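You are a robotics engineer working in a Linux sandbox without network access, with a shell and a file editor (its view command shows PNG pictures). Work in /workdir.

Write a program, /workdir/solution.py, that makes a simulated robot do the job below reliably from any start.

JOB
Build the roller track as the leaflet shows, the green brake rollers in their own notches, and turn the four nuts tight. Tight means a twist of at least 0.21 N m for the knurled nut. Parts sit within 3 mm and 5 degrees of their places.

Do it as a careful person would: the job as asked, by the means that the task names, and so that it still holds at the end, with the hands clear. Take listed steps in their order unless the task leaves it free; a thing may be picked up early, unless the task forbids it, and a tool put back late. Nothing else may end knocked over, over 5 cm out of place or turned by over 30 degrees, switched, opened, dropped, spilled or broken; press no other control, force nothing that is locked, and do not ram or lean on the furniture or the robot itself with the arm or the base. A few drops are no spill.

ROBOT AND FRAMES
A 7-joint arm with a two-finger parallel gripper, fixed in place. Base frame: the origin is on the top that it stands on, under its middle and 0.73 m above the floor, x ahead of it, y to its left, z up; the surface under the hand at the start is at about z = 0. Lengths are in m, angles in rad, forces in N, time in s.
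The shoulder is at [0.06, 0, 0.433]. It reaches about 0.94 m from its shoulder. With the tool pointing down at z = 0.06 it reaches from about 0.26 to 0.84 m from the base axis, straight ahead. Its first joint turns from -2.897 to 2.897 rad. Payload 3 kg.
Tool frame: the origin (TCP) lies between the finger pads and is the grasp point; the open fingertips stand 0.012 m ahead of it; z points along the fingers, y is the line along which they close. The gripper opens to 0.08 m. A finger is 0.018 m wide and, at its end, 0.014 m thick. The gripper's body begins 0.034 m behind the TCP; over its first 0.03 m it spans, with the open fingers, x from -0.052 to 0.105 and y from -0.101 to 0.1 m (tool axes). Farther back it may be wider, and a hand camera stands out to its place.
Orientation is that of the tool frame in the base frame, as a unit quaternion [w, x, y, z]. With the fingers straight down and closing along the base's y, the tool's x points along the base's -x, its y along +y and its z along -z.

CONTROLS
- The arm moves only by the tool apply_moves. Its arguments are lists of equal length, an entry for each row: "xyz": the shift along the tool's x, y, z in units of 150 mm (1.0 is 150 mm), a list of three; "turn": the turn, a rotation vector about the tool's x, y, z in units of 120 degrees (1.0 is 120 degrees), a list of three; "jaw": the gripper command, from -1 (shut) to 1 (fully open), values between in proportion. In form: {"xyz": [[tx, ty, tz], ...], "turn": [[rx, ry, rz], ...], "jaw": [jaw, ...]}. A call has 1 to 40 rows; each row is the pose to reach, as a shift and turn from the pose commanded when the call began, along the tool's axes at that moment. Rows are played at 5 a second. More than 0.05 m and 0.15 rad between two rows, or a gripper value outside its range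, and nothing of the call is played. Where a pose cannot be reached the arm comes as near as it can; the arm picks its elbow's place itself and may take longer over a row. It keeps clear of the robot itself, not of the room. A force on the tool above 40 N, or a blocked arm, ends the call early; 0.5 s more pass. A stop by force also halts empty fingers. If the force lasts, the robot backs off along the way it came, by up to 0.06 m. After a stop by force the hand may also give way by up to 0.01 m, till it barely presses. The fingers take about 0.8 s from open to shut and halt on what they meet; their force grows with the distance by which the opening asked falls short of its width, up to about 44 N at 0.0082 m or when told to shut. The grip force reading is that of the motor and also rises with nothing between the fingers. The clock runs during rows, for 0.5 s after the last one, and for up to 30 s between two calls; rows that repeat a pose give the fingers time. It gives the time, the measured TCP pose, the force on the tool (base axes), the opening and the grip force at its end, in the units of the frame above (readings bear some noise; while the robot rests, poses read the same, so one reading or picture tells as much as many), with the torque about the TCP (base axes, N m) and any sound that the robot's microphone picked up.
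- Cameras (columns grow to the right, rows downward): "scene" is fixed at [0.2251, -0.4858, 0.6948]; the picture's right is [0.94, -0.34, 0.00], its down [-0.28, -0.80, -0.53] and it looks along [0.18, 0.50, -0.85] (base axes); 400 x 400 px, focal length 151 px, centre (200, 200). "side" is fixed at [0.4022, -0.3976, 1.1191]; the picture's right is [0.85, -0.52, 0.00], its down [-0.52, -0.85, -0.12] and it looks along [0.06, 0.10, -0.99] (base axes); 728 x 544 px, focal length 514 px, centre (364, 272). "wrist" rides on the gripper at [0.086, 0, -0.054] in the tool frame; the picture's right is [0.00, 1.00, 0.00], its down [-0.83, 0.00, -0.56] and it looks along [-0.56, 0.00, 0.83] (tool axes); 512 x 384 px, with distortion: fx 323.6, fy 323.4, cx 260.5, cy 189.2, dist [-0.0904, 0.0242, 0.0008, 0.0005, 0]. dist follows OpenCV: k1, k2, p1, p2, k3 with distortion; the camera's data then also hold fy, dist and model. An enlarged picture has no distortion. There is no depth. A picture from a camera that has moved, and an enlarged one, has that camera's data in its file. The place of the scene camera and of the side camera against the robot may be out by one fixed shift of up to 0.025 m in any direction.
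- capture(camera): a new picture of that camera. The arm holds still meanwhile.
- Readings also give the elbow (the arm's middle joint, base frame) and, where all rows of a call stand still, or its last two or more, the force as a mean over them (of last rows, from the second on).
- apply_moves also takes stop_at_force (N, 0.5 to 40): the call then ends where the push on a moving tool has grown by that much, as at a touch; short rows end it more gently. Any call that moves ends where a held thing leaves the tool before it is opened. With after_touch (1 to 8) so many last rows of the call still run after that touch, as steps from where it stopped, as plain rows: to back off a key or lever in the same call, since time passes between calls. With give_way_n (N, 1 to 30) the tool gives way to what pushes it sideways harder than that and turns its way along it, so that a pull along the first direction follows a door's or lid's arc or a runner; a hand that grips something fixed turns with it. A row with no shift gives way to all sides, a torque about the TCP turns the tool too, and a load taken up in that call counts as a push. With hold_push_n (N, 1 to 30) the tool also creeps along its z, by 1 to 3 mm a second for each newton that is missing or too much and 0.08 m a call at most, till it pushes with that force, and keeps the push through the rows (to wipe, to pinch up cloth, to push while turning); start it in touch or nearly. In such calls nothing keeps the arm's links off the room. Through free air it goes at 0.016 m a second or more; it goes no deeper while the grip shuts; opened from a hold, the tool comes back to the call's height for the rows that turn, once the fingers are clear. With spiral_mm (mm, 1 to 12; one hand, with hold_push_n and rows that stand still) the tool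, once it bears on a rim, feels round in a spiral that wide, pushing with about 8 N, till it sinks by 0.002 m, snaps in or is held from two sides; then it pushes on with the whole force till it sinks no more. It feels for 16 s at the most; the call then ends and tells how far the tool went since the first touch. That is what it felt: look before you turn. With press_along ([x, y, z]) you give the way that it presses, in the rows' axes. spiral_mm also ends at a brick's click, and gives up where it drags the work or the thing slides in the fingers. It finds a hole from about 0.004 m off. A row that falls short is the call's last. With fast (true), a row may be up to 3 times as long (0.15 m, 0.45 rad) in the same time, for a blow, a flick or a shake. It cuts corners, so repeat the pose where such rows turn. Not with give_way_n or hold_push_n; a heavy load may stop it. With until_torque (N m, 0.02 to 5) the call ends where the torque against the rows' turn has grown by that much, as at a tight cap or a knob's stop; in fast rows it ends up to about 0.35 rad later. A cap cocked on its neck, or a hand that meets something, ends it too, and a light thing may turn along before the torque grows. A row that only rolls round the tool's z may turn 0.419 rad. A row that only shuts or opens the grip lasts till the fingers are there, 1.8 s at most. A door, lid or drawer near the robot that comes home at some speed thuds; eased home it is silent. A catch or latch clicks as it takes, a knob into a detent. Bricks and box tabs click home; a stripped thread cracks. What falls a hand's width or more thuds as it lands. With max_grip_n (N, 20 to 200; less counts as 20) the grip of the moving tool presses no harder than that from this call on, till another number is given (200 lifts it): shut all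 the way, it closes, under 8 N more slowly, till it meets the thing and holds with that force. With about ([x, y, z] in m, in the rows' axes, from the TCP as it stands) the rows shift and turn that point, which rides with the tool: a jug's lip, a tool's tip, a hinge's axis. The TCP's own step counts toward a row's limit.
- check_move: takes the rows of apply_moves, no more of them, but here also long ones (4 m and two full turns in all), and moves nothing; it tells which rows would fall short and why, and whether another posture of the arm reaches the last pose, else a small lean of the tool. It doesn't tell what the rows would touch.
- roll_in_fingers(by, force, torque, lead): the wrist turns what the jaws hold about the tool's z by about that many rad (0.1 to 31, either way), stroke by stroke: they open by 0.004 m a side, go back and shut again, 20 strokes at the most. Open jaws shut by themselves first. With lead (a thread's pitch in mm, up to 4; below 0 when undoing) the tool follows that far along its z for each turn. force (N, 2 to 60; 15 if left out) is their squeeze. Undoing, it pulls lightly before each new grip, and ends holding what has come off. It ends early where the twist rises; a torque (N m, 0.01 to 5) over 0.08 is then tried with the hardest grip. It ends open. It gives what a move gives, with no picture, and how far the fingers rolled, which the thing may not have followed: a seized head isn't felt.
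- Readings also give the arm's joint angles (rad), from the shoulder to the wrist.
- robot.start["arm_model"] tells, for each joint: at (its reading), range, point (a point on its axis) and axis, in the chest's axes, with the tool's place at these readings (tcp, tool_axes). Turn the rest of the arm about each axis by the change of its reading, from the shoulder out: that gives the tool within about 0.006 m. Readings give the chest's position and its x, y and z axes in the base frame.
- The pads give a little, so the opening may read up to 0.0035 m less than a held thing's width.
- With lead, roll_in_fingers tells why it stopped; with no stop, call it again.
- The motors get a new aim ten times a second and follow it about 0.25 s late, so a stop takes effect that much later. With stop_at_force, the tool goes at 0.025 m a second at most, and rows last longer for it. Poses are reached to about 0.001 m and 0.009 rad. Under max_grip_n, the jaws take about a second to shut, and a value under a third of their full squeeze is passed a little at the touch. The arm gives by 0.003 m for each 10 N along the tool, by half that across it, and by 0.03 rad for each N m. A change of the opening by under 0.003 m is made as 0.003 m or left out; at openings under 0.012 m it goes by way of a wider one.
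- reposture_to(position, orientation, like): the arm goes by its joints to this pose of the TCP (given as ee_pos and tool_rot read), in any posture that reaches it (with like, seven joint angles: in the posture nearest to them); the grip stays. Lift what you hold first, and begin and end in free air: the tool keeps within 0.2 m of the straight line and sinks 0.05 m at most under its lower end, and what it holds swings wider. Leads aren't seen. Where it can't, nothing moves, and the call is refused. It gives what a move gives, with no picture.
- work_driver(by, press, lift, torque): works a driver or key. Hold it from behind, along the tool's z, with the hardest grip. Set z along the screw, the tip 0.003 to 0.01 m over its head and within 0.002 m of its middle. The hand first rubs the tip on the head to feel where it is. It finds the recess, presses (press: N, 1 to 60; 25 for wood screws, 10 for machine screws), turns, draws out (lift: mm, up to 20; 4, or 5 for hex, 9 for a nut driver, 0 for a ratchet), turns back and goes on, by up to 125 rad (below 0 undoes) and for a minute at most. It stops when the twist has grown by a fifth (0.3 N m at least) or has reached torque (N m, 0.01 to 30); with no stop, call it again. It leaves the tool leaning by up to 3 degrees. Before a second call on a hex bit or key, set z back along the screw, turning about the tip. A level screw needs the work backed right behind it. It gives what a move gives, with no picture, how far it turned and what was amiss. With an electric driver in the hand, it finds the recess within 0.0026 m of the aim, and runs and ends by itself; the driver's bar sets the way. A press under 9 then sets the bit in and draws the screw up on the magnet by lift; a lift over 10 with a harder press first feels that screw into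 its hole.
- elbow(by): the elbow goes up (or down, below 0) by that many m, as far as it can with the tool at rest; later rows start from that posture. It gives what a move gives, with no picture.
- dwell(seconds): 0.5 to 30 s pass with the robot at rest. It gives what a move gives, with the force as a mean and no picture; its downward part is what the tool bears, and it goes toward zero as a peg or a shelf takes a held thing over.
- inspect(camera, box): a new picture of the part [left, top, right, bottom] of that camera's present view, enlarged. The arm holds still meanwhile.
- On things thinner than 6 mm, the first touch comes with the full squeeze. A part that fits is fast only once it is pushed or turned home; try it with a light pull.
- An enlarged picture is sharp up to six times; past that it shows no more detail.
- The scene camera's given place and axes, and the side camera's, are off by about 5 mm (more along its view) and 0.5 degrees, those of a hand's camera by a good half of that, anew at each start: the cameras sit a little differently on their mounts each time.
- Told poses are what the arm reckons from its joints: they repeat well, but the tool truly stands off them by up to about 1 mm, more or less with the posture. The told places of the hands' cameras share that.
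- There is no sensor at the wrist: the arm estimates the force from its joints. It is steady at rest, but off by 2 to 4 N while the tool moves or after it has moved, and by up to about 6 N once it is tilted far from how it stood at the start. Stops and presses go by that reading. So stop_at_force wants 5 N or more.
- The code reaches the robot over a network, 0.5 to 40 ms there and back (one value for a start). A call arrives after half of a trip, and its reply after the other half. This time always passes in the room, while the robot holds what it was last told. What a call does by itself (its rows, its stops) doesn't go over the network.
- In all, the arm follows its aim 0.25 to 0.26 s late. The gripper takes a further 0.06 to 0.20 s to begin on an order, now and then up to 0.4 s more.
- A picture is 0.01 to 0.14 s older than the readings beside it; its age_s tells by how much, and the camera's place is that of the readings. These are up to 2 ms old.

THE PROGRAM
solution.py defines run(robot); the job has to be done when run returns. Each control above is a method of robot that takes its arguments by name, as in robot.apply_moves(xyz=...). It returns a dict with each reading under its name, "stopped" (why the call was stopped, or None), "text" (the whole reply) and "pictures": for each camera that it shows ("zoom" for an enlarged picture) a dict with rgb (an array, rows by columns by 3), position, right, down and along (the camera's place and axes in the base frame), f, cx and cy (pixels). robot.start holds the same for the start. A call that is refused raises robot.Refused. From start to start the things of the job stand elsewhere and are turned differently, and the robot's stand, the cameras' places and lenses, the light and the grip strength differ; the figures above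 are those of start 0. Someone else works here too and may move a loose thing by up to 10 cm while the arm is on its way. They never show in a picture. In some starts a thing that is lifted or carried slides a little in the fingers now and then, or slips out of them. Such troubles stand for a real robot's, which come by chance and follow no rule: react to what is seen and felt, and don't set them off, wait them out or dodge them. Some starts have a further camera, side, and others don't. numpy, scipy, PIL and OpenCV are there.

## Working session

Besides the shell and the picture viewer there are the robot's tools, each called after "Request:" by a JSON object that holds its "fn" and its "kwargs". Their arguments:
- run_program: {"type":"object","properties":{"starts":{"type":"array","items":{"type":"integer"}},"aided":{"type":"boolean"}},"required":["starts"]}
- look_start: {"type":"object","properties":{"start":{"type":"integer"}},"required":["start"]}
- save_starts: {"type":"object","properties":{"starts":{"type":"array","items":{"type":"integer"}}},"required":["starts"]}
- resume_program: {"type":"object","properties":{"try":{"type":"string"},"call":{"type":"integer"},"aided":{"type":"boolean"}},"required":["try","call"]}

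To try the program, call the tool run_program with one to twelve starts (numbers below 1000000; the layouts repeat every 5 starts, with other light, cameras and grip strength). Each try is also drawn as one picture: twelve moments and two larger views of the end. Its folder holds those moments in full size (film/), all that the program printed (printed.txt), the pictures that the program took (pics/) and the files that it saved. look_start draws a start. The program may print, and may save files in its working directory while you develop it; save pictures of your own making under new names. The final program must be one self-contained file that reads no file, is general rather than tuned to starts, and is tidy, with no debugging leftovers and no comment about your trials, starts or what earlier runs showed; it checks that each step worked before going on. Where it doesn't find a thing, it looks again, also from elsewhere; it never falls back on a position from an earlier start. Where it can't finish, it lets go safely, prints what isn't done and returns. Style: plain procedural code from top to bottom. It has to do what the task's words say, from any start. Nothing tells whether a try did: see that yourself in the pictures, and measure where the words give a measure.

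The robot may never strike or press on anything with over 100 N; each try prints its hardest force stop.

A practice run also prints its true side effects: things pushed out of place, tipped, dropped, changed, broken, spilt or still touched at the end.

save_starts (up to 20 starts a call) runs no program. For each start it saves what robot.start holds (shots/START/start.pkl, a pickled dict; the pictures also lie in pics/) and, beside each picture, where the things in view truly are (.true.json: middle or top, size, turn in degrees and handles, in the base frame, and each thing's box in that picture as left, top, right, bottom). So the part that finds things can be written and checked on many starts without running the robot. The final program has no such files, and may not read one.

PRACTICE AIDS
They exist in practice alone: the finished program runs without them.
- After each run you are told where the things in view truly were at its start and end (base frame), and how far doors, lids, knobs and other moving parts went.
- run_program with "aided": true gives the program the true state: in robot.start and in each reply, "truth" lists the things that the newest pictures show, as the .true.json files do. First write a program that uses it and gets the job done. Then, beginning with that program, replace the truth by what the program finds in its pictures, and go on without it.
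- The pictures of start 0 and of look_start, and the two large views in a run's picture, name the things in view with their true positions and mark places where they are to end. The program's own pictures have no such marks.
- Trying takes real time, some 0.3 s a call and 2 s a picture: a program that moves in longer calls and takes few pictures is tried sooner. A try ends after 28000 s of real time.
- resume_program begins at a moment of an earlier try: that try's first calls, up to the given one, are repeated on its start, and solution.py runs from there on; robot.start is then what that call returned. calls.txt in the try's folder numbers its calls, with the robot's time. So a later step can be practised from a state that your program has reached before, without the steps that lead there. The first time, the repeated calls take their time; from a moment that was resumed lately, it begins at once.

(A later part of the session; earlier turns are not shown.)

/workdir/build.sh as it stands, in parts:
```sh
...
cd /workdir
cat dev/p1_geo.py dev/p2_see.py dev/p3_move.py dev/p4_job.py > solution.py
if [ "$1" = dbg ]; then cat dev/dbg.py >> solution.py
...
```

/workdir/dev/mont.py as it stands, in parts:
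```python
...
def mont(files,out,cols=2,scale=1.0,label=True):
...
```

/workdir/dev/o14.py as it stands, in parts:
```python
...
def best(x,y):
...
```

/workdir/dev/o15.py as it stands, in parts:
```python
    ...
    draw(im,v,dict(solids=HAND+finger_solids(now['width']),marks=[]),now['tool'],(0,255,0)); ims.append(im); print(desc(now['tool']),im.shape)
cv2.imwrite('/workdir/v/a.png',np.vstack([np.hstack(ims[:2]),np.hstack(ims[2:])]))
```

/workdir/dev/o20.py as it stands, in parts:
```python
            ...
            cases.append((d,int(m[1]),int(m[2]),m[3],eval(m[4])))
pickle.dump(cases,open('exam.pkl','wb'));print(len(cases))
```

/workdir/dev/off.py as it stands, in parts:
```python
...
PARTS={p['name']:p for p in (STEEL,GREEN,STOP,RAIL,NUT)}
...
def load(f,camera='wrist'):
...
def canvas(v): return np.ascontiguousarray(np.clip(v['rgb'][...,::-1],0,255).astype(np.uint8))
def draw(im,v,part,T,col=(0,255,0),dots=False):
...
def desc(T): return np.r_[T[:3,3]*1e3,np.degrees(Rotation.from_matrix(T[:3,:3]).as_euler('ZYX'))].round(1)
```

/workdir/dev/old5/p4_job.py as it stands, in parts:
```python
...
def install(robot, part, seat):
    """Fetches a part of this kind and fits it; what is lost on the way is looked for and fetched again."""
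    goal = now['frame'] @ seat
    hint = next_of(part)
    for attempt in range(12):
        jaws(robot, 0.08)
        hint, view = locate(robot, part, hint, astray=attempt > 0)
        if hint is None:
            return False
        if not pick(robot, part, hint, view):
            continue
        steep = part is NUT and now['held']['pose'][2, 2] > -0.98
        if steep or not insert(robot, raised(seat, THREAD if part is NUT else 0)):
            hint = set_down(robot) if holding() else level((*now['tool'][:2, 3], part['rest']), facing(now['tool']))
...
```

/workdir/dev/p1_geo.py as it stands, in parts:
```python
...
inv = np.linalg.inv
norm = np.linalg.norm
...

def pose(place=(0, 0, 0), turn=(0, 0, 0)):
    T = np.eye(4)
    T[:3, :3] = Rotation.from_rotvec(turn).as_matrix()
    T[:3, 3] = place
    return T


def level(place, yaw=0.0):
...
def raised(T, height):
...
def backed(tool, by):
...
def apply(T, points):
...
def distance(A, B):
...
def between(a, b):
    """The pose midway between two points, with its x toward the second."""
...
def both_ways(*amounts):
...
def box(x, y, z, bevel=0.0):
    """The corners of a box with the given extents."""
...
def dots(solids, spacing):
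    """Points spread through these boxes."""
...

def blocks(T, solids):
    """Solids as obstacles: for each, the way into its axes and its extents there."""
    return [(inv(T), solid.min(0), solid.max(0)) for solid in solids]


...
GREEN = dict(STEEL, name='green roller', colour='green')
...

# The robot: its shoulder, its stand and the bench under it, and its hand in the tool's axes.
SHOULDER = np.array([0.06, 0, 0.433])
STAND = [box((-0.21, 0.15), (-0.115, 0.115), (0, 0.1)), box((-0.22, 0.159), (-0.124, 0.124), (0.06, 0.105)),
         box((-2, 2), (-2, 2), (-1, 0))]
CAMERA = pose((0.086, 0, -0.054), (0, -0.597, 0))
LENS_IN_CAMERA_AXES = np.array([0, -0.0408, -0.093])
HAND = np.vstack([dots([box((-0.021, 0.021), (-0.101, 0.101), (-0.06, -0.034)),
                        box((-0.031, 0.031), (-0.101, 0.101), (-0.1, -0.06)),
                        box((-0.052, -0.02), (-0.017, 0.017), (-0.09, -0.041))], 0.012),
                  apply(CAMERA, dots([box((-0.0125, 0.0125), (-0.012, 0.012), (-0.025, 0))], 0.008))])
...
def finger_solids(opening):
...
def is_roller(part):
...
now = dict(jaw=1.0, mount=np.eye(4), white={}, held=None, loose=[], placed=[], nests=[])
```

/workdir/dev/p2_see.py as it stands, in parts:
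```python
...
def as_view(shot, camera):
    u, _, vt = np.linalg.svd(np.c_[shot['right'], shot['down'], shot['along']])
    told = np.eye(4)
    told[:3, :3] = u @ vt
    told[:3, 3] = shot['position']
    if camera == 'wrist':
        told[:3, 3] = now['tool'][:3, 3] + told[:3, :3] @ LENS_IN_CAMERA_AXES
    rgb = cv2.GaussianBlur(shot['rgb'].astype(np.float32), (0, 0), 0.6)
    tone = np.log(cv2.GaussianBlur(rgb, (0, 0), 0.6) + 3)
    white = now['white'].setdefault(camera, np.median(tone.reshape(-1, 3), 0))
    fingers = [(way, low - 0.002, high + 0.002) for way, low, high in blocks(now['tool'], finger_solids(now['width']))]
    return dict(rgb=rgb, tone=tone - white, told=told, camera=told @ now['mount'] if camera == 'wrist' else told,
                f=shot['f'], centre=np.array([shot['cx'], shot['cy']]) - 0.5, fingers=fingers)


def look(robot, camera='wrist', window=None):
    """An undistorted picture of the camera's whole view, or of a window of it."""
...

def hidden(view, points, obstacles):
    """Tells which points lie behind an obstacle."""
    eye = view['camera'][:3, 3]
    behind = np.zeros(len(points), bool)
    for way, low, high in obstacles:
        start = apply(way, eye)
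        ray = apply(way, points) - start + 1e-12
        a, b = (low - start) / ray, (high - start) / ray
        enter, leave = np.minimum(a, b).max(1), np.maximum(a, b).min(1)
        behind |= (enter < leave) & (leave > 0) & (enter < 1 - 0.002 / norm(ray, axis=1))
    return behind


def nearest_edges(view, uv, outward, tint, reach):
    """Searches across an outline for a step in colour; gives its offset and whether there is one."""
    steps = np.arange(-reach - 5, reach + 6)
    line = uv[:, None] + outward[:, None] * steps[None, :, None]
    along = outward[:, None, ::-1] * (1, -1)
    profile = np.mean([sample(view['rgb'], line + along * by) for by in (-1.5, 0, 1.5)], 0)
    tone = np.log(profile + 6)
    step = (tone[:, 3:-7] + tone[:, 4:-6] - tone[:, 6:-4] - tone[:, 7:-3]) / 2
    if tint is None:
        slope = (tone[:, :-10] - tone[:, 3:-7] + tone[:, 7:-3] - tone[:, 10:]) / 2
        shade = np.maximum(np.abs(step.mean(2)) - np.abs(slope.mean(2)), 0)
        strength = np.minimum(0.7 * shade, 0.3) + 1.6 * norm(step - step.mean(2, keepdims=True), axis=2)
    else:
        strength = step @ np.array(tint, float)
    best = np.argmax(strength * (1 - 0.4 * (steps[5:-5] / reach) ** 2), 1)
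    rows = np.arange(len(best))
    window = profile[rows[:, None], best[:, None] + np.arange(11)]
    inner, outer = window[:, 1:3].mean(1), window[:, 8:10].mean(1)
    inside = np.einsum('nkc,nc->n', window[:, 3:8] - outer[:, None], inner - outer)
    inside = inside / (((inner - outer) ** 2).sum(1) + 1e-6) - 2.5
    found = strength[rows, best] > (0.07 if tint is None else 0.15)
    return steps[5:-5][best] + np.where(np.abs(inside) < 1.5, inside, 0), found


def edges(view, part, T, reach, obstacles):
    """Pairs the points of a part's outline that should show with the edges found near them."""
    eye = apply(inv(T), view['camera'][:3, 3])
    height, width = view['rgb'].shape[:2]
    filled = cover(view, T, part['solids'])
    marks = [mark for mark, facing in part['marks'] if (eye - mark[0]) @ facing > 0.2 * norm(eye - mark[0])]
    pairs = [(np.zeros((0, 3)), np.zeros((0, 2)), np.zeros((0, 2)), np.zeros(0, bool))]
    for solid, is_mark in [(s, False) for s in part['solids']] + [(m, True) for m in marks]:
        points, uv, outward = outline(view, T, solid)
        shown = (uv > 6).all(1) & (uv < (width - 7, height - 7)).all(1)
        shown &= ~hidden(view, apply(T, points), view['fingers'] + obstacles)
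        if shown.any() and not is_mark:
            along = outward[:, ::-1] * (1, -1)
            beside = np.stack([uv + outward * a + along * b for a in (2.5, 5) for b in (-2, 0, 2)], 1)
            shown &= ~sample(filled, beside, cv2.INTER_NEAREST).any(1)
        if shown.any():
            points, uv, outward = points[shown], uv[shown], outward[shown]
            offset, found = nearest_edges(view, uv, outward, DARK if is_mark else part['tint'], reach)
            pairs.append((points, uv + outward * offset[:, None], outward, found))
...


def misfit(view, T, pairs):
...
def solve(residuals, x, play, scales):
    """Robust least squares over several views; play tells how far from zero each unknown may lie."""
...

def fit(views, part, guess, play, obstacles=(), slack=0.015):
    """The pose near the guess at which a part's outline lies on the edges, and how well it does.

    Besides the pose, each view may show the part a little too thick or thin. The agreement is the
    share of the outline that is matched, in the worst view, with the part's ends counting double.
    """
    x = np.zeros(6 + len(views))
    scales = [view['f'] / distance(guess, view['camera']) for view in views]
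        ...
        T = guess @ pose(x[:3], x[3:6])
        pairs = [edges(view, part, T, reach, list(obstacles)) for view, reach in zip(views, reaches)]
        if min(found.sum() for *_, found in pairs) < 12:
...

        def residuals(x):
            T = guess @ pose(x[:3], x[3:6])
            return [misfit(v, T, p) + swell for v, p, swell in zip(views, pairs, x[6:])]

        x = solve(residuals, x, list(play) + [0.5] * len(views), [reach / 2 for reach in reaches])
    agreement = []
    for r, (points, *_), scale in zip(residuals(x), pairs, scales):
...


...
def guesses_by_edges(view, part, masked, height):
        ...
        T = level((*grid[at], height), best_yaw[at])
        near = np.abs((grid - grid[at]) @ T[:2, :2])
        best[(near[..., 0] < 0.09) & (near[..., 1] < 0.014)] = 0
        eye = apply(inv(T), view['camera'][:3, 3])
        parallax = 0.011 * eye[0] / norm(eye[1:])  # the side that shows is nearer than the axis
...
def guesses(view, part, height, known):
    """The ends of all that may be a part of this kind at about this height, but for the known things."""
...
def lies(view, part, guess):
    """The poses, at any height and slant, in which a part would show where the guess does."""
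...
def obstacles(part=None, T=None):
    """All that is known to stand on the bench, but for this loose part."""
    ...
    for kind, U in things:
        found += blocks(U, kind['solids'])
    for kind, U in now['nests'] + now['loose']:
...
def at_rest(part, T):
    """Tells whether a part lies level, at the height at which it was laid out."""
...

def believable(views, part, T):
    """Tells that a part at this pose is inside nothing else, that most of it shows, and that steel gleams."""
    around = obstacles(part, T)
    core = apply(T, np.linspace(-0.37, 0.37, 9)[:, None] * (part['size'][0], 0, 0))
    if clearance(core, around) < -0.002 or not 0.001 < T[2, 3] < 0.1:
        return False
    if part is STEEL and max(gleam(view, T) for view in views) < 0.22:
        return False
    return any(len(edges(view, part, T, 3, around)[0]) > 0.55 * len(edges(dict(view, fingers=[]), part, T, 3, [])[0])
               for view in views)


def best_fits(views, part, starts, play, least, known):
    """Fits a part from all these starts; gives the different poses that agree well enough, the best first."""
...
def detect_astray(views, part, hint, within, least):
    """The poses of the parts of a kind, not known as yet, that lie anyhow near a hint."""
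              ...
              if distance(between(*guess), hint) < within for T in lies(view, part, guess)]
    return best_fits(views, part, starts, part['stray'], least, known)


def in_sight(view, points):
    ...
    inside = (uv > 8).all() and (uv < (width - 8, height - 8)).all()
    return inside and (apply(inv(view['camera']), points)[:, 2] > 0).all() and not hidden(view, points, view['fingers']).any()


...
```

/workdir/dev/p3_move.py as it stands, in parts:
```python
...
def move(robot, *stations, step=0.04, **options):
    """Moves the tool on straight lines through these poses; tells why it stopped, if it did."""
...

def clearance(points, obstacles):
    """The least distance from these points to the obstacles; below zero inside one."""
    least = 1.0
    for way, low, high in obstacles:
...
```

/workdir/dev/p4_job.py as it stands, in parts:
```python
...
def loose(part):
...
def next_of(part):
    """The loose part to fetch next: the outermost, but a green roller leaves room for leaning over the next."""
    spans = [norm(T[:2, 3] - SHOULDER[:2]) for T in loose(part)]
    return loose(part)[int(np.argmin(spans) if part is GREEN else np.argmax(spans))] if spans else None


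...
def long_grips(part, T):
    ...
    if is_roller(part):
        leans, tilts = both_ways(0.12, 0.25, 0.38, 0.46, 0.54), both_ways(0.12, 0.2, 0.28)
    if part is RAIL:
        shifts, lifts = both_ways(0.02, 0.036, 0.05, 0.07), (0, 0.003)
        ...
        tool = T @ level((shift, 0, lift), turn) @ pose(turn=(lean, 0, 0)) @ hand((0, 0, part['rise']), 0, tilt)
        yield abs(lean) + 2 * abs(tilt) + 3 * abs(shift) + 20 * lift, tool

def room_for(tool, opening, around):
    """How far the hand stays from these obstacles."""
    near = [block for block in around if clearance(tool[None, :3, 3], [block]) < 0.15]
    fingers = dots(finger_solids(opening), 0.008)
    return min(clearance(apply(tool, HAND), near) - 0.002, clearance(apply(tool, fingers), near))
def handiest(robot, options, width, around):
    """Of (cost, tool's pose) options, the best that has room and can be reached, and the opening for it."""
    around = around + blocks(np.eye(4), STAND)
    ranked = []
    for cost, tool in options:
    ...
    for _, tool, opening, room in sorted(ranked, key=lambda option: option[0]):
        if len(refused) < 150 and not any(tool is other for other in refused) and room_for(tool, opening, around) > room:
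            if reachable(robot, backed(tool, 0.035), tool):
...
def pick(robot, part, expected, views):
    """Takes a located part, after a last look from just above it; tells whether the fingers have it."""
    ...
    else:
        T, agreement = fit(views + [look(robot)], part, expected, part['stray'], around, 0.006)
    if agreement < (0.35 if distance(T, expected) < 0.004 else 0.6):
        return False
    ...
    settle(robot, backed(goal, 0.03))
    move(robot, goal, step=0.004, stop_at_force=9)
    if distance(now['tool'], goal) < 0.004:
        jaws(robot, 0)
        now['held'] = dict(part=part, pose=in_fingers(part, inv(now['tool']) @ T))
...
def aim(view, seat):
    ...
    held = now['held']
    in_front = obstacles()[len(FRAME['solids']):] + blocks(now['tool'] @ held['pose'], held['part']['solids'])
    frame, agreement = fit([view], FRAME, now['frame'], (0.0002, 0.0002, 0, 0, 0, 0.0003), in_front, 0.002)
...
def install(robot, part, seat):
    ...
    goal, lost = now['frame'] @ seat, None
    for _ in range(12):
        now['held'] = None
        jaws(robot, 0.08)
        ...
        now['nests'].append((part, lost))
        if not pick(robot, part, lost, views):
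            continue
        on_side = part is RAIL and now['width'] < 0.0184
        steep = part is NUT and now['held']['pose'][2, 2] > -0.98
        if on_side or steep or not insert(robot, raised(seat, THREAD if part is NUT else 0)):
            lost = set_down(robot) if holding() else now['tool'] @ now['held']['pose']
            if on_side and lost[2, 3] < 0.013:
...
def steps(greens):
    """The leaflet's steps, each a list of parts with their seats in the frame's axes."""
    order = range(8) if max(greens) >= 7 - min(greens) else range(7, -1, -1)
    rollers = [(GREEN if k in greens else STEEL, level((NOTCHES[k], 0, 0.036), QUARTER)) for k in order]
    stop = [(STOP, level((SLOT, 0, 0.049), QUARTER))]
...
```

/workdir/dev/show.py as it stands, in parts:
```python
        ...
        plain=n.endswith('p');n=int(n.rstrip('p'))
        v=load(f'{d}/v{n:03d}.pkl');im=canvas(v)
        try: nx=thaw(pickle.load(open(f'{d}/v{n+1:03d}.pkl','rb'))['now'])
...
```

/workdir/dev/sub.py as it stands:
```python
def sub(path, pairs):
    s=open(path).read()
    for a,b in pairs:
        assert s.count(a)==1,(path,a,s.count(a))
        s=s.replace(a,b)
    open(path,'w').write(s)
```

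```bash
cd /workdir/dev; python3 - <<'EOF'
from sub import sub
sub('p1_geo.py',[('''def blocks(T, solids):
    """Solids as obstacles: for each, the way into its axes and its extents there."""
    return [(inv(T), solid.min(0), solid.max(0)) for solid in solids]
''','''def blocks(T, solids, is_round=False, margin=0.0):
    """Solids as obstacles, boxes or else cylinders along x: for each, the way into its axes and half its size."""
    way = inv(T)
    return [(pose(-(s.min(0) + s.max(0)) / 2) @ way, np.ptp(s, axis=0) / 2 + margin, is_round) for s in solids]


def among(obstacles, points):
    """These points in the axes of each obstacle, with the obstacles' half sizes and whether they are round."""
    way, half, is_round = (np.array(column) for column in zip(*obstacles))
    return points @ way[:, :3, :3].transpose(0, 2, 1) + way[:, None, :3, 3], half[:, None], is_round


def gaps(points, obstacles):
    """The least distance from these points to each obstacle; below zero inside it."""
    local, half, is_round = among(obstacles, points)
    out = np.abs(local) - half
    out[is_round, :, 1] = norm(local[is_round, :, 1:], axis=2) - half[is_round, :, 1]
    out[is_round, :, 2] = -1
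    return (norm(np.maximum(out, 0), axis=2) + np.minimum(out.max(2), 0)).min(1)


def clearance(points, obstacles):
    return gaps(points, obstacles).min()


def hidden(eye, points, obstacles):
    """Tells which points lie behind an obstacle."""
    local, half, is_round = among(obstacles, np.vstack([eye, points]))
    start = local[:, :1]
    ray = local[:, 1:] - start + 1e-12
    a, b = (-half - start) / ray, (half - start) / ray
    enter = np.maximum(np.minimum(a, b).max(2), 0)
    leave = np.minimum(np.maximum(a, b).min(2), 1 - 0.002 / norm(ray, axis=2))
    start, ray = start[..., 1:], ray[..., 1:]
    nearest = start + ray * np.clip(-(start * ray).sum(2) / (ray * ray).sum(2), enter, leave)[..., None]
    return ((enter < leave) & (~is_round[:, None] | (norm(nearest, axis=2) < half[..., 1]))).any(0)
'''),
('''def pose(place=(0, 0, 0), turn=(0, 0, 0)):
    T = np.eye(4)
    T[:3, :3] = Rotation.from_rotvec(turn).as_matrix()
''','''def pose(place=(0, 0, 0), turn=(0, 0, 0)):
    T = np.eye(4)
    T[:3, :3] = cv2.Rodrigues(np.array(turn, float))[0]
''')])
s=open('p2_see.py').read()
a=s.index('def hidden(view');b=s.index('def nearest_edges');s=s[:a]+s[b:];open('p2_see.py','w').write(s)
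s=open('p3_move.py').read()
a=s.index('\n\ndef clearance(');s=s[:a];open('p3_move.py','w').write(s)
sub('p2_see.py',[
("""    fingers = [(way, low - 0.002, high + 0.002) for way, low, high in blocks(now['tool'], finger_solids(now['width']))]
""","""    fingers = blocks(now['tool'], finger_solids(now['width']), margin=0.002)
"""),
("shown &= ~hidden(view, apply(T, points), view['fingers'] + obstacles)","shown &= ~hidden(view['camera'][:3, 3], apply(T, points), view['fingers'] + obstacles)"),
("found += blocks(U, kind['solids'])","found += blocks(U, kind['solids'], is_roller(kind))"),
("""    return any(len(edges(view, part, T, 3, around)[0]) > 0.55 * len(edges(dict(view, fingers=[]), part, T, 3, [])[0])
               for view in views)
""","""    return any(len(edges(view, part, T, 3, around)[0]) > 0.55 * len(edges(view, part, T, 3, [])[0]) for view in views)
"""),
("""    return inside and (apply(inv(view['camera']), points)[:, 2] > 0).all() and not hidden(view, points, view['fingers']).any()
""","""    ahead = (apply(inv(view['camera']), points)[:, 2] > 0).all()
    return inside and ahead and not hidden(view['camera'][:3, 3], points, view['fingers']).any()
"""),
])
sub('p4_job.py',[
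("""    near = [block for block in around if clearance(tool[None, :3, 3], [block]) < 0.15]
""","""    near = list(itertools.compress(around, gaps(tool[None, :3, 3], around) < 0.15))
"""),
("blocks(now['tool'] @ held['pose'], held['part']['solids'])","blocks(now['tool'] @ held['pose'], held['part']['solids'])"),
])
EOF
cat > o21.py <<'EOF'
from off import *
cases=pickle.load(open('exam.pkl','rb'))
sel=eval(sys.argv[1]) if len(sys.argv)>1 else range(len(cases))
out=[];seen={}
for k in sel:
    d,a,b,name,h=cases[k];part=PARTS[name]
    views=[load(f'{d}/v{n:03d}.pkl') for n in (a,b)]
    hint=pose(np.array(h[:3])/1e3,Rotation.from_euler('ZYX',h[3:],degrees=True).as_rotvec())
    tr=min((t for v in views for t in v['truth']),key=lambda t:norm(np.array(t['centre'])-hint[:3,3]))
    key=(d,tuple(tr['centre']));seen[key]=seen.get(key,0)+1
    if seen[key]>2 and len(sys.argv)<2: continue
    t0=time.time();F=detect_astray(views,part,hint,.05+part['size'][0]/4,.45)
    s=''
    for T in F[:2]:
        s+=f" | {((T[:3,3]-tr['centre'])*1e3).round(1)} {desc(T)[3:5]} {fit(views,part,T,part['stray'],obstacles(part,T),.002)[1]:.2f}"
    print(k,d[-10:],a,tr['name'][:5],tr['centre'],tr['yaw'],s,f'{time.time()-t0:.1f}s')
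    if len(sys.argv)>1:
        for v in views:
            im=canvas(v)
            if F: draw(im,v,part,F[0]); P=edges(v,part,F[0],3,obstacles(part,F[0])); [cv2.circle(im,tuple(np.round(u*8).astype(int)),7,(0,0,255),-1,cv2.LINE_AA,3) for u in P[1][P[3]]]
            out.append(im)
if out: mont(out,'/workdir/v/a.png',2,1.5)
EOF
python3 o21.py
```

```text
0 038_start1 14 steel [0.736, -0.208, 0.026] 0.0  2.2s
1 038_start1 17 steel [0.736, -0.208, 0.026] 0.0  | [-27.7   8.8 -18.4] [91.2  0.3] 0.49 3.3s
3 038_start1 23 steel [0.706, -0.2, 0.013] 1.0  | [ 1.4 -1.1 -2.8] [90.7  1.5] 0.62 4.8s
4 038_start1 26 steel [0.706, -0.2, 0.013] 1.0  | [ 0.7 -0.6 -0.8] [91.5 -0.4] 0.65 4.4s
13 038_start2 14 steel [0.706, -0.199, 0.013] 1.0  | [ 1.8 -1.9 -2. ] [90.9  1.1] 0.58 6.7s
14 038_start2 17 steel [0.706, -0.199, 0.013] 1.0  | [ 2.  -1.5 -3.1] [90.9  1. ] 0.53 4.4s
15 038_start2 20 steel [0.738, -0.208, 0.026] 0.0  | [-30.1   7.5 -15.9] [90.6  1.3] 0.66 4.2s
17 038_start2 26 steel [0.738, -0.208, 0.026] 0.0  3.1s
18 038_start2 28 guide [0.726, -0.342, 0.009] -2.0  3.1s
24 038_start2 44 guide [0.726, -0.342, 0.009] -2.0  3.5s
33 038_start3 14 steel [0.628, -0.207, 0.049] 1.0  | [-0.2 -0.1  0.4] [90.5 -0. ] 0.64 4.9s
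34 038_start3 22 steel [0.632, -0.205, 0.035] -140.0  | [-0.8  0.2 -0. ] [ 95.6 -11.9] 0.79 4.9s
35 038_start3 30 steel [0.336, -0.204, 0.05] 0.0  | [ 2.1 -1.8 -0.1] [89.2  1.6] 0.54 3.9s
36 038_start3 33 steel [0.336, -0.204, 0.05] 0.0  | [-1.2  2.1 -4.4] [88.4 -2. ] 0.51 3.1s
39 038_start3 47 green [0.782, -0.209, 0.026] 180.0  | [0.2 0.3 0.4] [90.  -0.3] 0.79 2.2s
40 038_start3 55 steel [0.212, -0.227, 0.03] -164.0  | [-0.4  0.   0.8] [91.9 10.9] 0.74 3.2s
41 038_start3 63 steel [0.13, -0.228, 0.032] 28.0  | [-0.8 -0.4  0.5] [90.2 12.4] 0.83 3.1s
42 038_start3 71 green [0.875, -0.207, 0.026] 0.0  | [ 1.   1.1 -1.3] [90.5 -1.4] 0.85 1.7s
43 038_start3 79 steel [0.243, -0.208, 0.013] -180.0  | [-1.8 -0.  -3.5] [91.   1.6] 0.56 5.3s
44 038_start4 14 steel [0.782, -0.208, 0.026] 0.0  | [ 0.4 -1.2  0.1] [90.  -0.1] 0.80 4.2s
45 038_start4 22 steel [0.521, -0.206, 0.043] 2.0  | [ 0.1 -0.9 -0.1] [87.   4.4] 0.77 | [-12.3   1.9 -16. ] [ 74.6 -10.6] 0.51 3.5s
46 038_start4 30 steel [0.336, -0.207, 0.051] 0.0  | [-0.6  1.9 -5.7] [88.  -1.6] 0.56 4.6s
47 038_start4 33 steel [0.336, -0.207, 0.051] 0.0  | [-1.   2.1 -5.4] [88.5 -2. ] 0.53 4.5s
```

```bash
cd /workdir/dev; python3 o21.py "[46,14]"
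```

```text
46 038_start4 30 steel [0.336, -0.207, 0.051] 0.0  | [-0.6  1.9 -5.7] [88.  -1.6] 0.56 5.0s
14 038_start2 17 steel [0.706, -0.199, 0.013] 1.0  | [ 2.  -1.5 -3.1] [90.9  1. ] 0.53 4.5s
```

View /workdir/v/a.png

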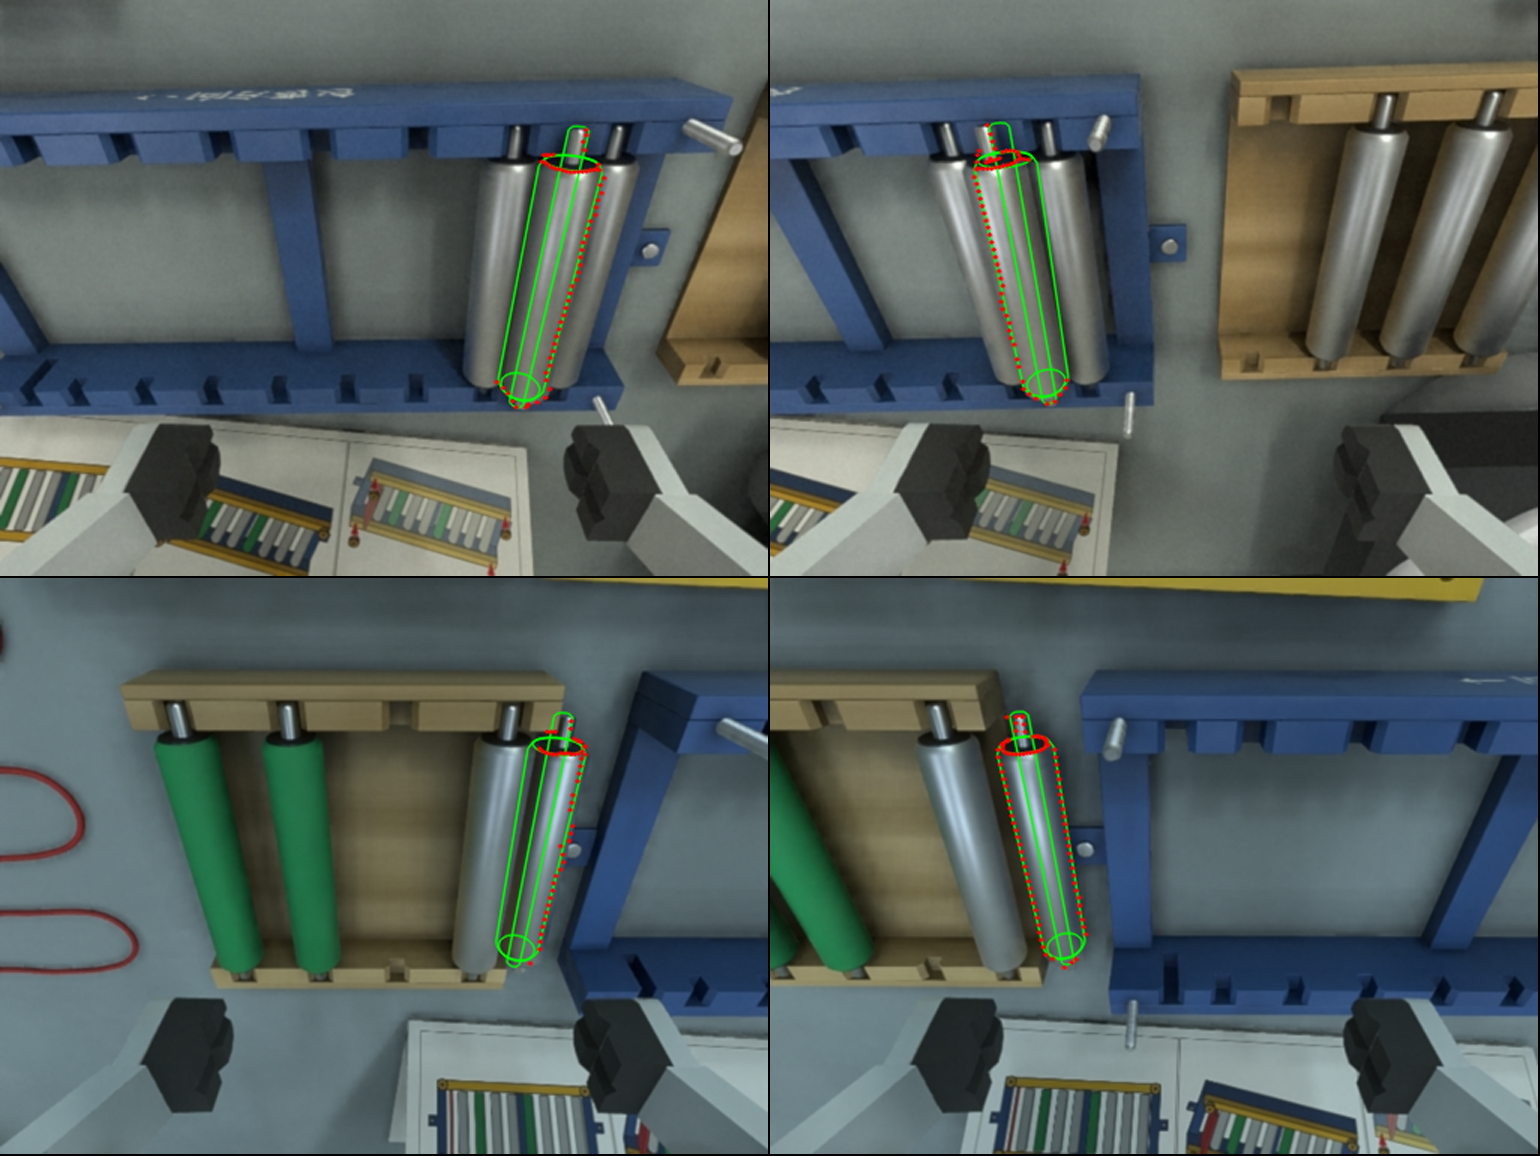

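```bash
cd /workdir/dev; cat > o22.py <<'EOF'
from off import *
cases=pickle.load(open('exam.pkl','rb'))
for k,c in [(0,(.706,-.2,.013,91)),(1,(.706,-.2,.013,91)),(3,(.706,-.2,.013,91)),(13,(.706,-.199,.013,91)),(14,(.706,-.199,.013,91)),(17,(.706,-.199,.013,91)),(35,(.336,-.204,.05,90)),(36,(.336,-.204,.05,90)),(43,(.243,-.208,.013,90)),(46,(.336,-.207,.051,90)),(47,(.336,-.207,.051,90))]:
    d,a,b,name,h=cases[k];part=PARTS[name]
    views=[load(f'{d}/v{n:03d}.pkl') for n in (a,b)]
    T0=level(c[:3],np.radians(c[3]));s=''
    for slack in (.001,.004,.008):
        T,ag=fit(views,part,T0,part['stray'],obstacles(part,T0),slack)
        s+=f' | {((T[:3,3]-T0[:3,3])*1e3).round(1)} {ag:.2f}'
    print(k,s,[round(fit([v],part,T0,[1e-5]*6,obstacles(part,T0),.001)[1],2) for v in views],believable(views,part,T0))
EOF
python3 o22.py
```

```text
0  | [ 0.7 -0.6 -1.3] 0.72 | [ 0.7 -0.6 -1.4] 0.71 | [ 0.9 -0.6 -1.8] 0.69 [np.float64(0.44), np.float64(0.5)] True
1  | [ 0.7 -0.4 -0.8] 0.55 | [ 0.7 -0.4 -0.9] 0.63 | [ 0.7 -0.4 -1. ] 0.60 [np.float64(0.38), np.float64(0.49)] True
3  | [ 0.2 -0.7 -0.2] 0.57 | [ 0.3 -0.8 -0.3] 0.60 | [ 0.3 -0.8 -0.4] 0.61 [np.float64(0.35), np.float64(0.46)] True
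13  | [ 1.7 -2.  -1.6] 0.58 | [ 1.8 -1.9 -2. ] 0.60 | [ 1.8 -1.9 -1.9] 0.60 [np.float64(0.21), np.float64(0.23)] True
14  | [ 1.8 -1.8 -2.3] 0.64 | [ 1.8 -1.9 -2.3] 0.64 | [ 2.2 -1.  -3.8] 0.46 [np.float64(0.16), np.float64(0.31)] True
17  | [ 2. -2. -3.] 0.65 | [ 2.1 -2.  -3.1] 0.65 | [ 2.  -1.9 -3.1] 0.63 [np.float64(0.26), np.float64(0.31)] True
35  | [ 2.1 -1.7 -0.1] 0.49 | [ 2.1 -1.5 -0.1] 0.52 | [ 1.4 -1.3 -1.1] 0.46 [np.float64(0.45), np.float64(0.49)] True
36  | [ 1.6 -1.2  0.1] 0.47 | [ 1.6 -1.2  0.1] 0.50 | [ 1.6 -1.3  0.2] 0.47 [np.float64(0.54), np.float64(0.63)] True
43  | [-0.4 -0.3  0.1] 0.59 | [-0.5 -0.3  0. ] 0.59 | [-1.8  0.  -3.4] 0.55 [np.float64(0.61), np.float64(0.65)] True
46  | [-0.9 -1.3  1.9] 0.58 | [ 1.1 -0.5 -1.2] 0.54 | [ 1.3 -0.5 -2.7] 0.53 [np.float64(0.36), np.float64(0.53)] True
47  | [-0.2 -1.1  0.8] 0.52 | [ 1.3 -1.1 -1.5] 0.56 | [ 1.3 -1.1 -2. ] 0.56 [np.float64(0.46), np.float64(0.58)] True
```

```bash
cd /workdir/dev; python3 - <<'EOF'
from sub import sub
sub('p1_geo.py',[('''    """The least distance from these points to each obstacle; below zero inside it."""''','''    """The distance from each obstacle to each of these points; below zero inside it."""'''),
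("    return (norm(np.maximum(out, 0), axis=2) + np.minimum(out.max(2), 0)).min(1)\n","    return norm(np.maximum(out, 0), axis=2) + np.minimum(out.max(2), 0)\n"),
('''# The robot: its shoulder, its stand and the bench under it, and its hand in the tool's axes.
SHOULDER = np.array([0.06, 0, 0.433])
STAND = [box((-0.21, 0.15), (-0.115, 0.115), (0, 0.1)), box((-0.22, 0.159), (-0.124, 0.124), (0.06, 0.105)),
         box((-2, 2), (-2, 2), (-1, 0))]
''','''BENCH_TOP = blocks(pose(), [box((-2, 2), (-2, 2), (-1, 0))])

# The robot: its shoulder and its stand, and its hand in the tool's axes.
SHOULDER = np.array([0.06, 0, 0.433])
STAND = blocks(pose(), [box((-0.21, 0.15), (-0.115, 0.115), (0, 0.1)), box((-0.22, 0.159), (-0.124, 0.124), (0.06, 0.105))])
''')])
sub('p2_see.py',[
('''def fit(views, part, guess, play, obstacles=(), slack=0.015):
    """The pose near the guess at which a part's outline lies on the edges, and how well it does.

    Besides the pose, each view may show the part a little too thick or thin. The agreement is the
    share of the outline that is matched, in the worst view, with the part's ends counting double.
    """
''','''def sunk(part, T, obstacles):
    """How deep a part would be in the bench or the obstacles, at points along its middle."""
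    core = apply(T, np.linspace(-0.37, 0.37, 9)[:, None] * (part['size'][0], 0, 0))
    return np.maximum(np.ptp(part['solids'][0], axis=0).min() / 2 - gaps(core, BENCH_TOP + obstacles).min(0), 0)


def fit(views, part, guess, play, obstacles=(), slack=0.015):
    """The pose near the guess at which a part's outline lies on the edges, and how well it does.

    Besides the pose, each view may show the part a little too thick or thin. A part that has fallen is
    kept out of the obstacles. The agreement is the share of the outline that is matched, in the worst
    view, with the part's ends counting double.
    """
    obstacles, fallen = list(obstacles), play is part.get('stray')
    below = near(guess, obstacles, part['size'][0] / 2 + 0.03)
'''),
("pairs = [edges(view, part, T, reach, list(obstacles)) for view, reach in zip(views, reaches)]","pairs = [edges(view, part, T, reach, obstacles) for view, reach in zip(views, reaches)]"),
('''            return [misfit(v, T, p) + swell for v, p, swell in zip(views, pairs, x[6:])]

        x = solve(residuals, x, list(play) + [0.5] * len(views), [reach / 2 for reach in reaches])
''','''            misfits = [misfit(v, T, p) + swell for v, p, swell in zip(views, pairs, x[6:])]
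            return misfits + ([4000 * sunk(part, T, below)] if fallen else [])

        x = solve(residuals, x, list(play) + [0.5] * len(views), [reach / 2 for reach in reaches] + [1e3])
'''),
('''    core = apply(T, np.linspace(-0.37, 0.37, 9)[:, None] * (part['size'][0], 0, 0))
    if clearance(core, around) < -0.002 or not 0.001 < T[2, 3] < 0.1:
''','''    if sunk(part, T, around).max() > 0.004 or T[2, 3] > 0.1:
'''),
])
sub('p1_geo.py',[('''def hidden(eye, points, obstacles):''','''def near(T, obstacles, within):
    return list(itertools.compress(obstacles, gaps(T[None, :3, 3], obstacles)[:, 0] < within)) if obstacles else []


def hidden(eye, points, obstacles):''')])
sub('p2_see.py',[("        near = np.abs((grid - grid[at]) @ T[:2, :2])\n        best[(near[..., 0] < 0.09) & (near[..., 1] < 0.014)] = 0\n","        best[(np.abs((grid - grid[at]) @ T[:2, :2]) < (0.09, 0.014)).all(2)] = 0\n")])
sub('p4_job.py',[
('''    near = list(itertools.compress(around, gaps(tool[None, :3, 3], around) < 0.15))
    fingers = dots(finger_solids(opening), 0.008)
    return min(clearance(apply(tool, HAND), near) - 0.002, clearance(apply(tool, fingers), near))
''','''    around = near(tool, around, 0.15) + BENCH_TOP
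    fingers = dots(finger_solids(opening), 0.008)
    return min(clearance(apply(tool, HAND), around) - 0.002, clearance(apply(tool, fingers), around))
'''),
("    around = around + blocks(np.eye(4), STAND)\n",""),
("room_for(tool, opening, around) > room:","room_for(tool, opening, around + STAND) > room:"),
("        leans, tilts = both_ways(0.12, 0.25, 0.38, 0.46, 0.54), both_ways(0.12, 0.2, 0.28)\n","        leans, tilts, lifts = both_ways(0.12, 0.25, 0.38, 0.46, 0.54), both_ways(0.12, 0.2, 0.28), (0, 0.004, 0.0065)\n"),
("3 * abs(shift) + 20 * lift, tool","3 * abs(shift) + 7000 * lift ** 2, tool"),
('''    """The loose part to fetch next: the outermost, but a green roller leaves room for leaning over the next."""
    spans = [norm(T[:2, 3] - SHOULDER[:2]) for T in loose(part)]
    return loose(part)[int(np.argmin(spans) if part is GREEN else np.argmax(spans))] if spans else None
''','''    """The loose part to fetch next: from the frame outward, those near the robot late and fallen ones last."""
    def rank(T):
        return not at_rest(part, T), distance(T, now['frame']) - 0.5 * norm(T[:2, 3] - SHOULDER[:2])
    return min(loose(part), key=rank, default=None)
'''),
("    order = range(8) if max(greens) >= 7 - min(greens) else range(7, -1, -1)\n","    order = range(8) if max(greens) >= 3 else range(7, -1, -1)\n"),
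('''    for _ in range(12):
        now['held'] = None''','''    for attempt in range(12):
        now['held'] = None'''),
('''        if not pick(robot, part, lost, views):
            continue
''','''        if not pick(robot, part, lost, views):
            if attempt % 4 == 3:
                now['loose'].append((part, lost))
                lost = None
            continue
'''),
])
EOF
python3 o21.py
```

```text
0 038_start1 14 steel [0.736, -0.208, 0.026] 0.0  2.7s
1 038_start1 17 steel [0.736, -0.208, 0.026] 0.0  | [-13.2  -7.8  22.8] [94.   1.7] 0.41 4.2s
3 038_start1 23 steel [0.706, -0.2, 0.013] 1.0  6.4s
4 038_start1 26 steel [0.706, -0.2, 0.013] 1.0  5.7s
13 038_start2 14 steel [0.706, -0.199, 0.013] 1.0  8.5s
14 038_start2 17 steel [0.706, -0.199, 0.013] 1.0  5.6s
15 038_start2 20 steel [0.738, -0.208, 0.026] 0.0  5.4s
17 038_start2 26 steel [0.738, -0.208, 0.026] 0.0  4.1s
18 038_start2 28 guide [0.726, -0.342, 0.009] -2.0  4.1s
24 038_start2 44 guide [0.726, -0.342, 0.009] -2.0  4.5s
33 038_start3 14 steel [0.628, -0.207, 0.049] 1.0  | [ 13.2   2.1 -27.3] [90.6 -0.4] 0.65 6.3s
34 038_start3 22 steel [0.632, -0.205, 0.035] -140.0  | [ 0.2  0.3 -2.6] [ 96.9 -15.3] 0.45 6.1s
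35 038_start3 30 steel [0.336, -0.204, 0.05] 0.0  4.7s
36 038_start3 33 steel [0.336, -0.204, 0.05] 0.0  | [-0.6 -1.7  3.7] [89.7  0.4] 0.43 3.9s
39 038_start3 47 green [0.782, -0.209, 0.026] 180.0  | [0.2 0.5 0.4] [90.  -0.4] 0.69 2.7s
40 038_start3 55 steel [0.212, -0.227, 0.03] -164.0  | [-0.3 -0.2  1.3] [91.9 11.1] 0.70 4.1s
41 038_start3 63 steel [0.13, -0.228, 0.032] 28.0  | [-0.8 -0.4  0.5] [90.2 12.4] 0.83 8.6s
42 038_start3 71 green [0.875, -0.207, 0.026] 0.0  | [ 0.1 -0.5  1.2] [90.1 -0.4] 0.70 4.4s
43 038_start3 79 steel [0.243, -0.208, 0.013] -180.0  9.3s
44 038_start4 14 steel [0.782, -0.208, 0.026] 0.0  | [ 0.4 -1.1  0. ] [90.  -0.1] 0.79 9.9s
45 038_start4 22 steel [0.521, -0.206, 0.043] 2.0  9.2s
46 038_start4 30 steel [0.336, -0.207, 0.051] 0.0  | [-0.2 -2.6  3.6] [90.   1.6] 0.55 11.2s
47 038_start4 33 steel [0.336, -0.207, 0.051] 0.0  | [-0.  -2.9  4.1] [90.   1.5] 0.52 5.7s
```

```bash
cd /workdir/dev; python3 - <<'EOF'
from sub import sub
s=open('p2_see.py').read()
a=s.index('def sunk(');b=s.index('def fit(');s=s[:a]+s[b:];open('p2_see.py','w').write(s)
sub('p2_see.py',[
('''    Besides the pose, each view may show the part a little too thick or thin. A part that has fallen is
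    kept out of the obstacles. The agreement is the share of the outline that is matched, in the worst
    view, with the part's ends counting double.
    """
    obstacles, fallen = list(obstacles), play is part.get('stray')
    below = near(guess, obstacles, part['size'][0] / 2 + 0.03)
''','''    Besides the pose, each view may show the part a little too thick or thin. The agreement is the
    share of the outline that is matched, in the worst view, with the part's ends counting double.
    """
'''),
("pairs = [edges(view, part, T, reach, obstacles) for","pairs = [edges(view, part, T, reach, list(obstacles)) for"),
('''            misfits = [misfit(v, T, p) + swell for v, p, swell in zip(views, pairs, x[6:])]
            return misfits + ([4000 * sunk(part, T, below)] if fallen else [])

        x = solve(residuals, x, list(play) + [0.5] * len(views), [reach / 2 for reach in reaches] + [1e3])
''','''            return [misfit(v, T, p) + swell for v, p, swell in zip(views, pairs, x[6:])]

        x = solve(residuals, x, list(play) + [0.5] * len(views), [reach / 2 for reach in reaches])
'''),
('''def believable(views, part, T):
    """Tells that a part at this pose is inside nothing else, that most of it shows, and that steel gleams."""
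    around = obstacles(part, T)
    if sunk(part, T, around).max() > 0.004 or T[2, 3] > 0.1:
        return False
''','''def supported(part, T):
    """The pose raised till the part is out of the bench and the things that it lies on."""
    around = obstacles(part, T) + BENCH_TOP
    core = np.linspace(-0.3, 0.3, 9)[:, None] * (part['size'][0], 0, 0)
    while clearance(apply(T, core), around) < np.ptp(part['solids'][0], axis=0).min() / 2 - 0.0015:
        T = raised(T, 0.001)
    return T


def believable(views, part, T):
    """Tells that a part at this pose is inside nothing else, that most of it shows, and that steel gleams."""
    around = obstacles(part, T)
    if distance(supported(part, T), T) > 0.008 or T[2, 3] > 0.1:
        return False
'''),
('''    return best_fits(views, part, starts, part['stray'], least, known)
''','''    return [supported(part, T) for T in best_fits(views, part, starts, part['stray'], least, known)]
'''),
])
sub('p4_job.py',[
('''        T, agreement = fit(views + [look(robot)], part, expected, part['stray'], around, 0.006)
''','''        T, agreement = fit(views + [look(robot)], part, expected, part['stray'], around, 0.004)
        T = supported(part, T)
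'''),
('''    move(robot, goal, step=0.004, stop_at_force=9)
    if distance(now['tool'], goal) < 0.004:
''','''    deeper = max(0.0, (inv(goal) @ T)[2, 3] - part['rise']) if is_roller(part) else 0.0
    move(robot, backed(goal, -deeper), step=0.004, stop_at_force=9)
    if distance(now['tool'], backed(goal, -deeper)) < 0.004 + deeper:
'''),
])
EOF
python3 o21.py
```

```text
0 038_start1 14 steel [0.736, -0.208, 0.026] 0.0  3.6s
1 038_start1 17 steel [0.736, -0.208, 0.026] 0.0  | [-13.2  -7.8  22.8] [94.   1.7] 0.41 7.6s
3 038_start1 23 steel [0.706, -0.2, 0.013] 1.0  | [ 1.4 -1.1  4.2] [90.7  1.5] 0.47 10.4s
4 038_start1 26 steel [0.706, -0.2, 0.013] 1.0  | [ 0.7 -0.6  4.2] [91.5 -0.4] 0.65 9.3s
13 038_start2 14 steel [0.706, -0.199, 0.013] 1.0  | [ 1.8 -1.9  4. ] [90.9  1.1] 0.62 13.1s
14 038_start2 17 steel [0.706, -0.199, 0.013] 1.0  | [ 2.  -1.5  3.9] [90.9  1. ] 0.63 9.6s
15 038_start2 20 steel [0.738, -0.208, 0.026] 0.0  | [-30.1   7.5  -8.9] [90.6  1.3] 0.68 9.6s
17 038_start2 26 steel [0.738, -0.208, 0.026] 0.0  7.2s
18 038_start2 28 guide [0.726, -0.342, 0.009] -2.0  5.9s
24 038_start2 44 guide [0.726, -0.342, 0.009] -2.0  5.8s
33 038_start3 14 steel [0.628, -0.207, 0.049] 1.0  | [-0.2 -0.1  0.4] [90.5 -0. ] 0.64 9.5s
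34 038_start3 22 steel [0.632, -0.205, 0.035] -140.0  | [-0.8  0.2 -0. ] [ 95.6 -11.9] 0.79 6.3s
35 038_start3 30 steel [0.336, -0.204, 0.05] 0.0  | [ 2.1 -1.8  3.9] [89.2  1.6] 0.48 4.2s
36 038_start3 33 steel [0.336, -0.204, 0.05] 0.0  | [ 1.8 -1.6  3.4] [89.2  1.4] 0.52 3.5s
39 038_start3 47 green [0.782, -0.209, 0.026] 180.0  | [0.2 0.3 0.4] [90.  -0.3] 0.79 2.5s
40 038_start3 55 steel [0.212, -0.227, 0.03] -164.0  | [-0.4  0.   1.8] [91.9 10.9] 0.74 3.5s
41 038_start3 63 steel [0.13, -0.228, 0.032] 28.0  | [-0.8 -0.4  0.5] [90.2 12.4] 0.83 3.1s
42 038_start3 71 green [0.875, -0.207, 0.026] 0.0  | [ 1.   1.1 -1.3] [90.5 -1.4] 0.85 1.6s
43 038_start3 79 steel [0.243, -0.208, 0.013] -180.0  5.2s
44 038_start4 14 steel [0.782, -0.208, 0.026] 0.0  | [ 0.4 -1.2  0.1] [90.  -0.1] 0.80 4.3s
45 038_start4 22 steel [0.521, -0.206, 0.043] 2.0  | [ 0.1 -0.9 -0.1] [87.   4.4] 0.77 | [-12.3   1.9 -16. ] [ 74.6 -10.6] 0.51 3.6s
46 038_start4 30 steel [0.336, -0.207, 0.051] 0.0  4.4s
47 038_start4 33 steel [0.336, -0.207, 0.051] 0.0  | [-2.9 -1.5  5.4] [89.2 -3. ] 0.48 4.2s
```

```bash
cd /workdir/dev; cat > o22.py <<'EOF'
from off import *
cases=pickle.load(open('exam.pkl','rb'))
for k,c in [(0,(.706,-.2,.013,91)),(17,(.706,-.199,.013,91)),(43,(.243,-.208,.013,90)),(46,(.336,-.207,.051,90))]:
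    d,a,b,name,h=cases[k];part=PARTS[name]
    views=[load(f'{d}/v{n:03d}.pkl') for n in (a,b)]
    T0=level(c[:3],np.radians(c[3]));known=now['placed']+now['loose']
    print(k,h)
    for v in views:
        G=[g for g in guesses(v,part,h[2]/1e3,known) if distance(between(*g),T0)<.04]
        for g in G:
            fs=[(T,)+fit(views,part,T,part['stray'],obstacles(part,T),.008) for T in lies(v,part,g)]
            fs.sort(key=lambda f:-f[2])
            print('  g',desc(between(*g))[:4],'near start',min(distance(f[0],T0) for f in fs).round(4),[(((f[1][:3,3]-T0[:3,3])*1e3).round().tolist(),round(float(f[2]),2),believable(views,part,f[1])) for f in fs[:3]])
EOF
python3 o22.py
```

```text
0 [709.2, -219.8, 46.9, 88.8, 4.7, -0.1]
17 [711.8, -219.7, 48.0, 89.2, 5.3, -0.1]
43 [244.3, -211.5, 17.1, 89.9, 2.2, 0.1]
  g [ 242.4 -212.6   17.1   90. ] near start 0.0031 [([-2.0, 1.0, -5.0], 0.38, False), ([4.0, -5.0, 10.0], 0.21, True), ([7.0, -27.0, 15.0], 0.2, False)]
  g [ 240.8 -214.4   17.1   90. ] near start 0.0025 [([-2.0, -0.0, -3.0], 0.56, False), ([-2.0, 1.0, -5.0], 0.52, False), ([-6.0, -5.0, 6.0], 0.32, True)]
46 [338.7, -209.5, 55.4, 88.2, -2.0, 0.2]
  g [ 339.5 -213.6   55.4   90. ] near start 0.0051 [([-1.0, 2.0, -6.0], 0.57, False), ([0.0, 3.0, -7.0], 0.54, False), ([-3.0, -2.0, -14.0], 0.37, False)]
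  g [ 317.  -220.3   55.4   90. ] near start 0.0231 [([-28.0, -10.0, -9.0], 0.51, False), ([-28.0, -15.0, -10.0], 0.49, False), ([-31.0, -14.0, -13.0], 0.4, False)]
  g [ 328.8 -208.1   55.4   90. ] near start 0.0055 [([4.0, 1.0, -16.0], 0.39, False), ([-3.0, -0.0, -3.0], 0.38, True), ([-8.0, -4.0, 9.0], 0.28, False)]
  g [ 360.  -213.    55.4  102. ] near start 0.025 [([19.0, -8.0, 10.0], 0.23, False), ([31.0, -5.0, -4.0], 0.18, False), ([33.0, 1.0, -23.0], 0.15, False)]
  g [ 299.  -219.9   55.4  105. ] near start 0.0357 [([-35.0, 8.0, -22.0], 0.29, False), ([-35.0, 11.0, -21.0], 0.28, False), ([-31.0, 8.0, -34.0], 0.27, False)]
```

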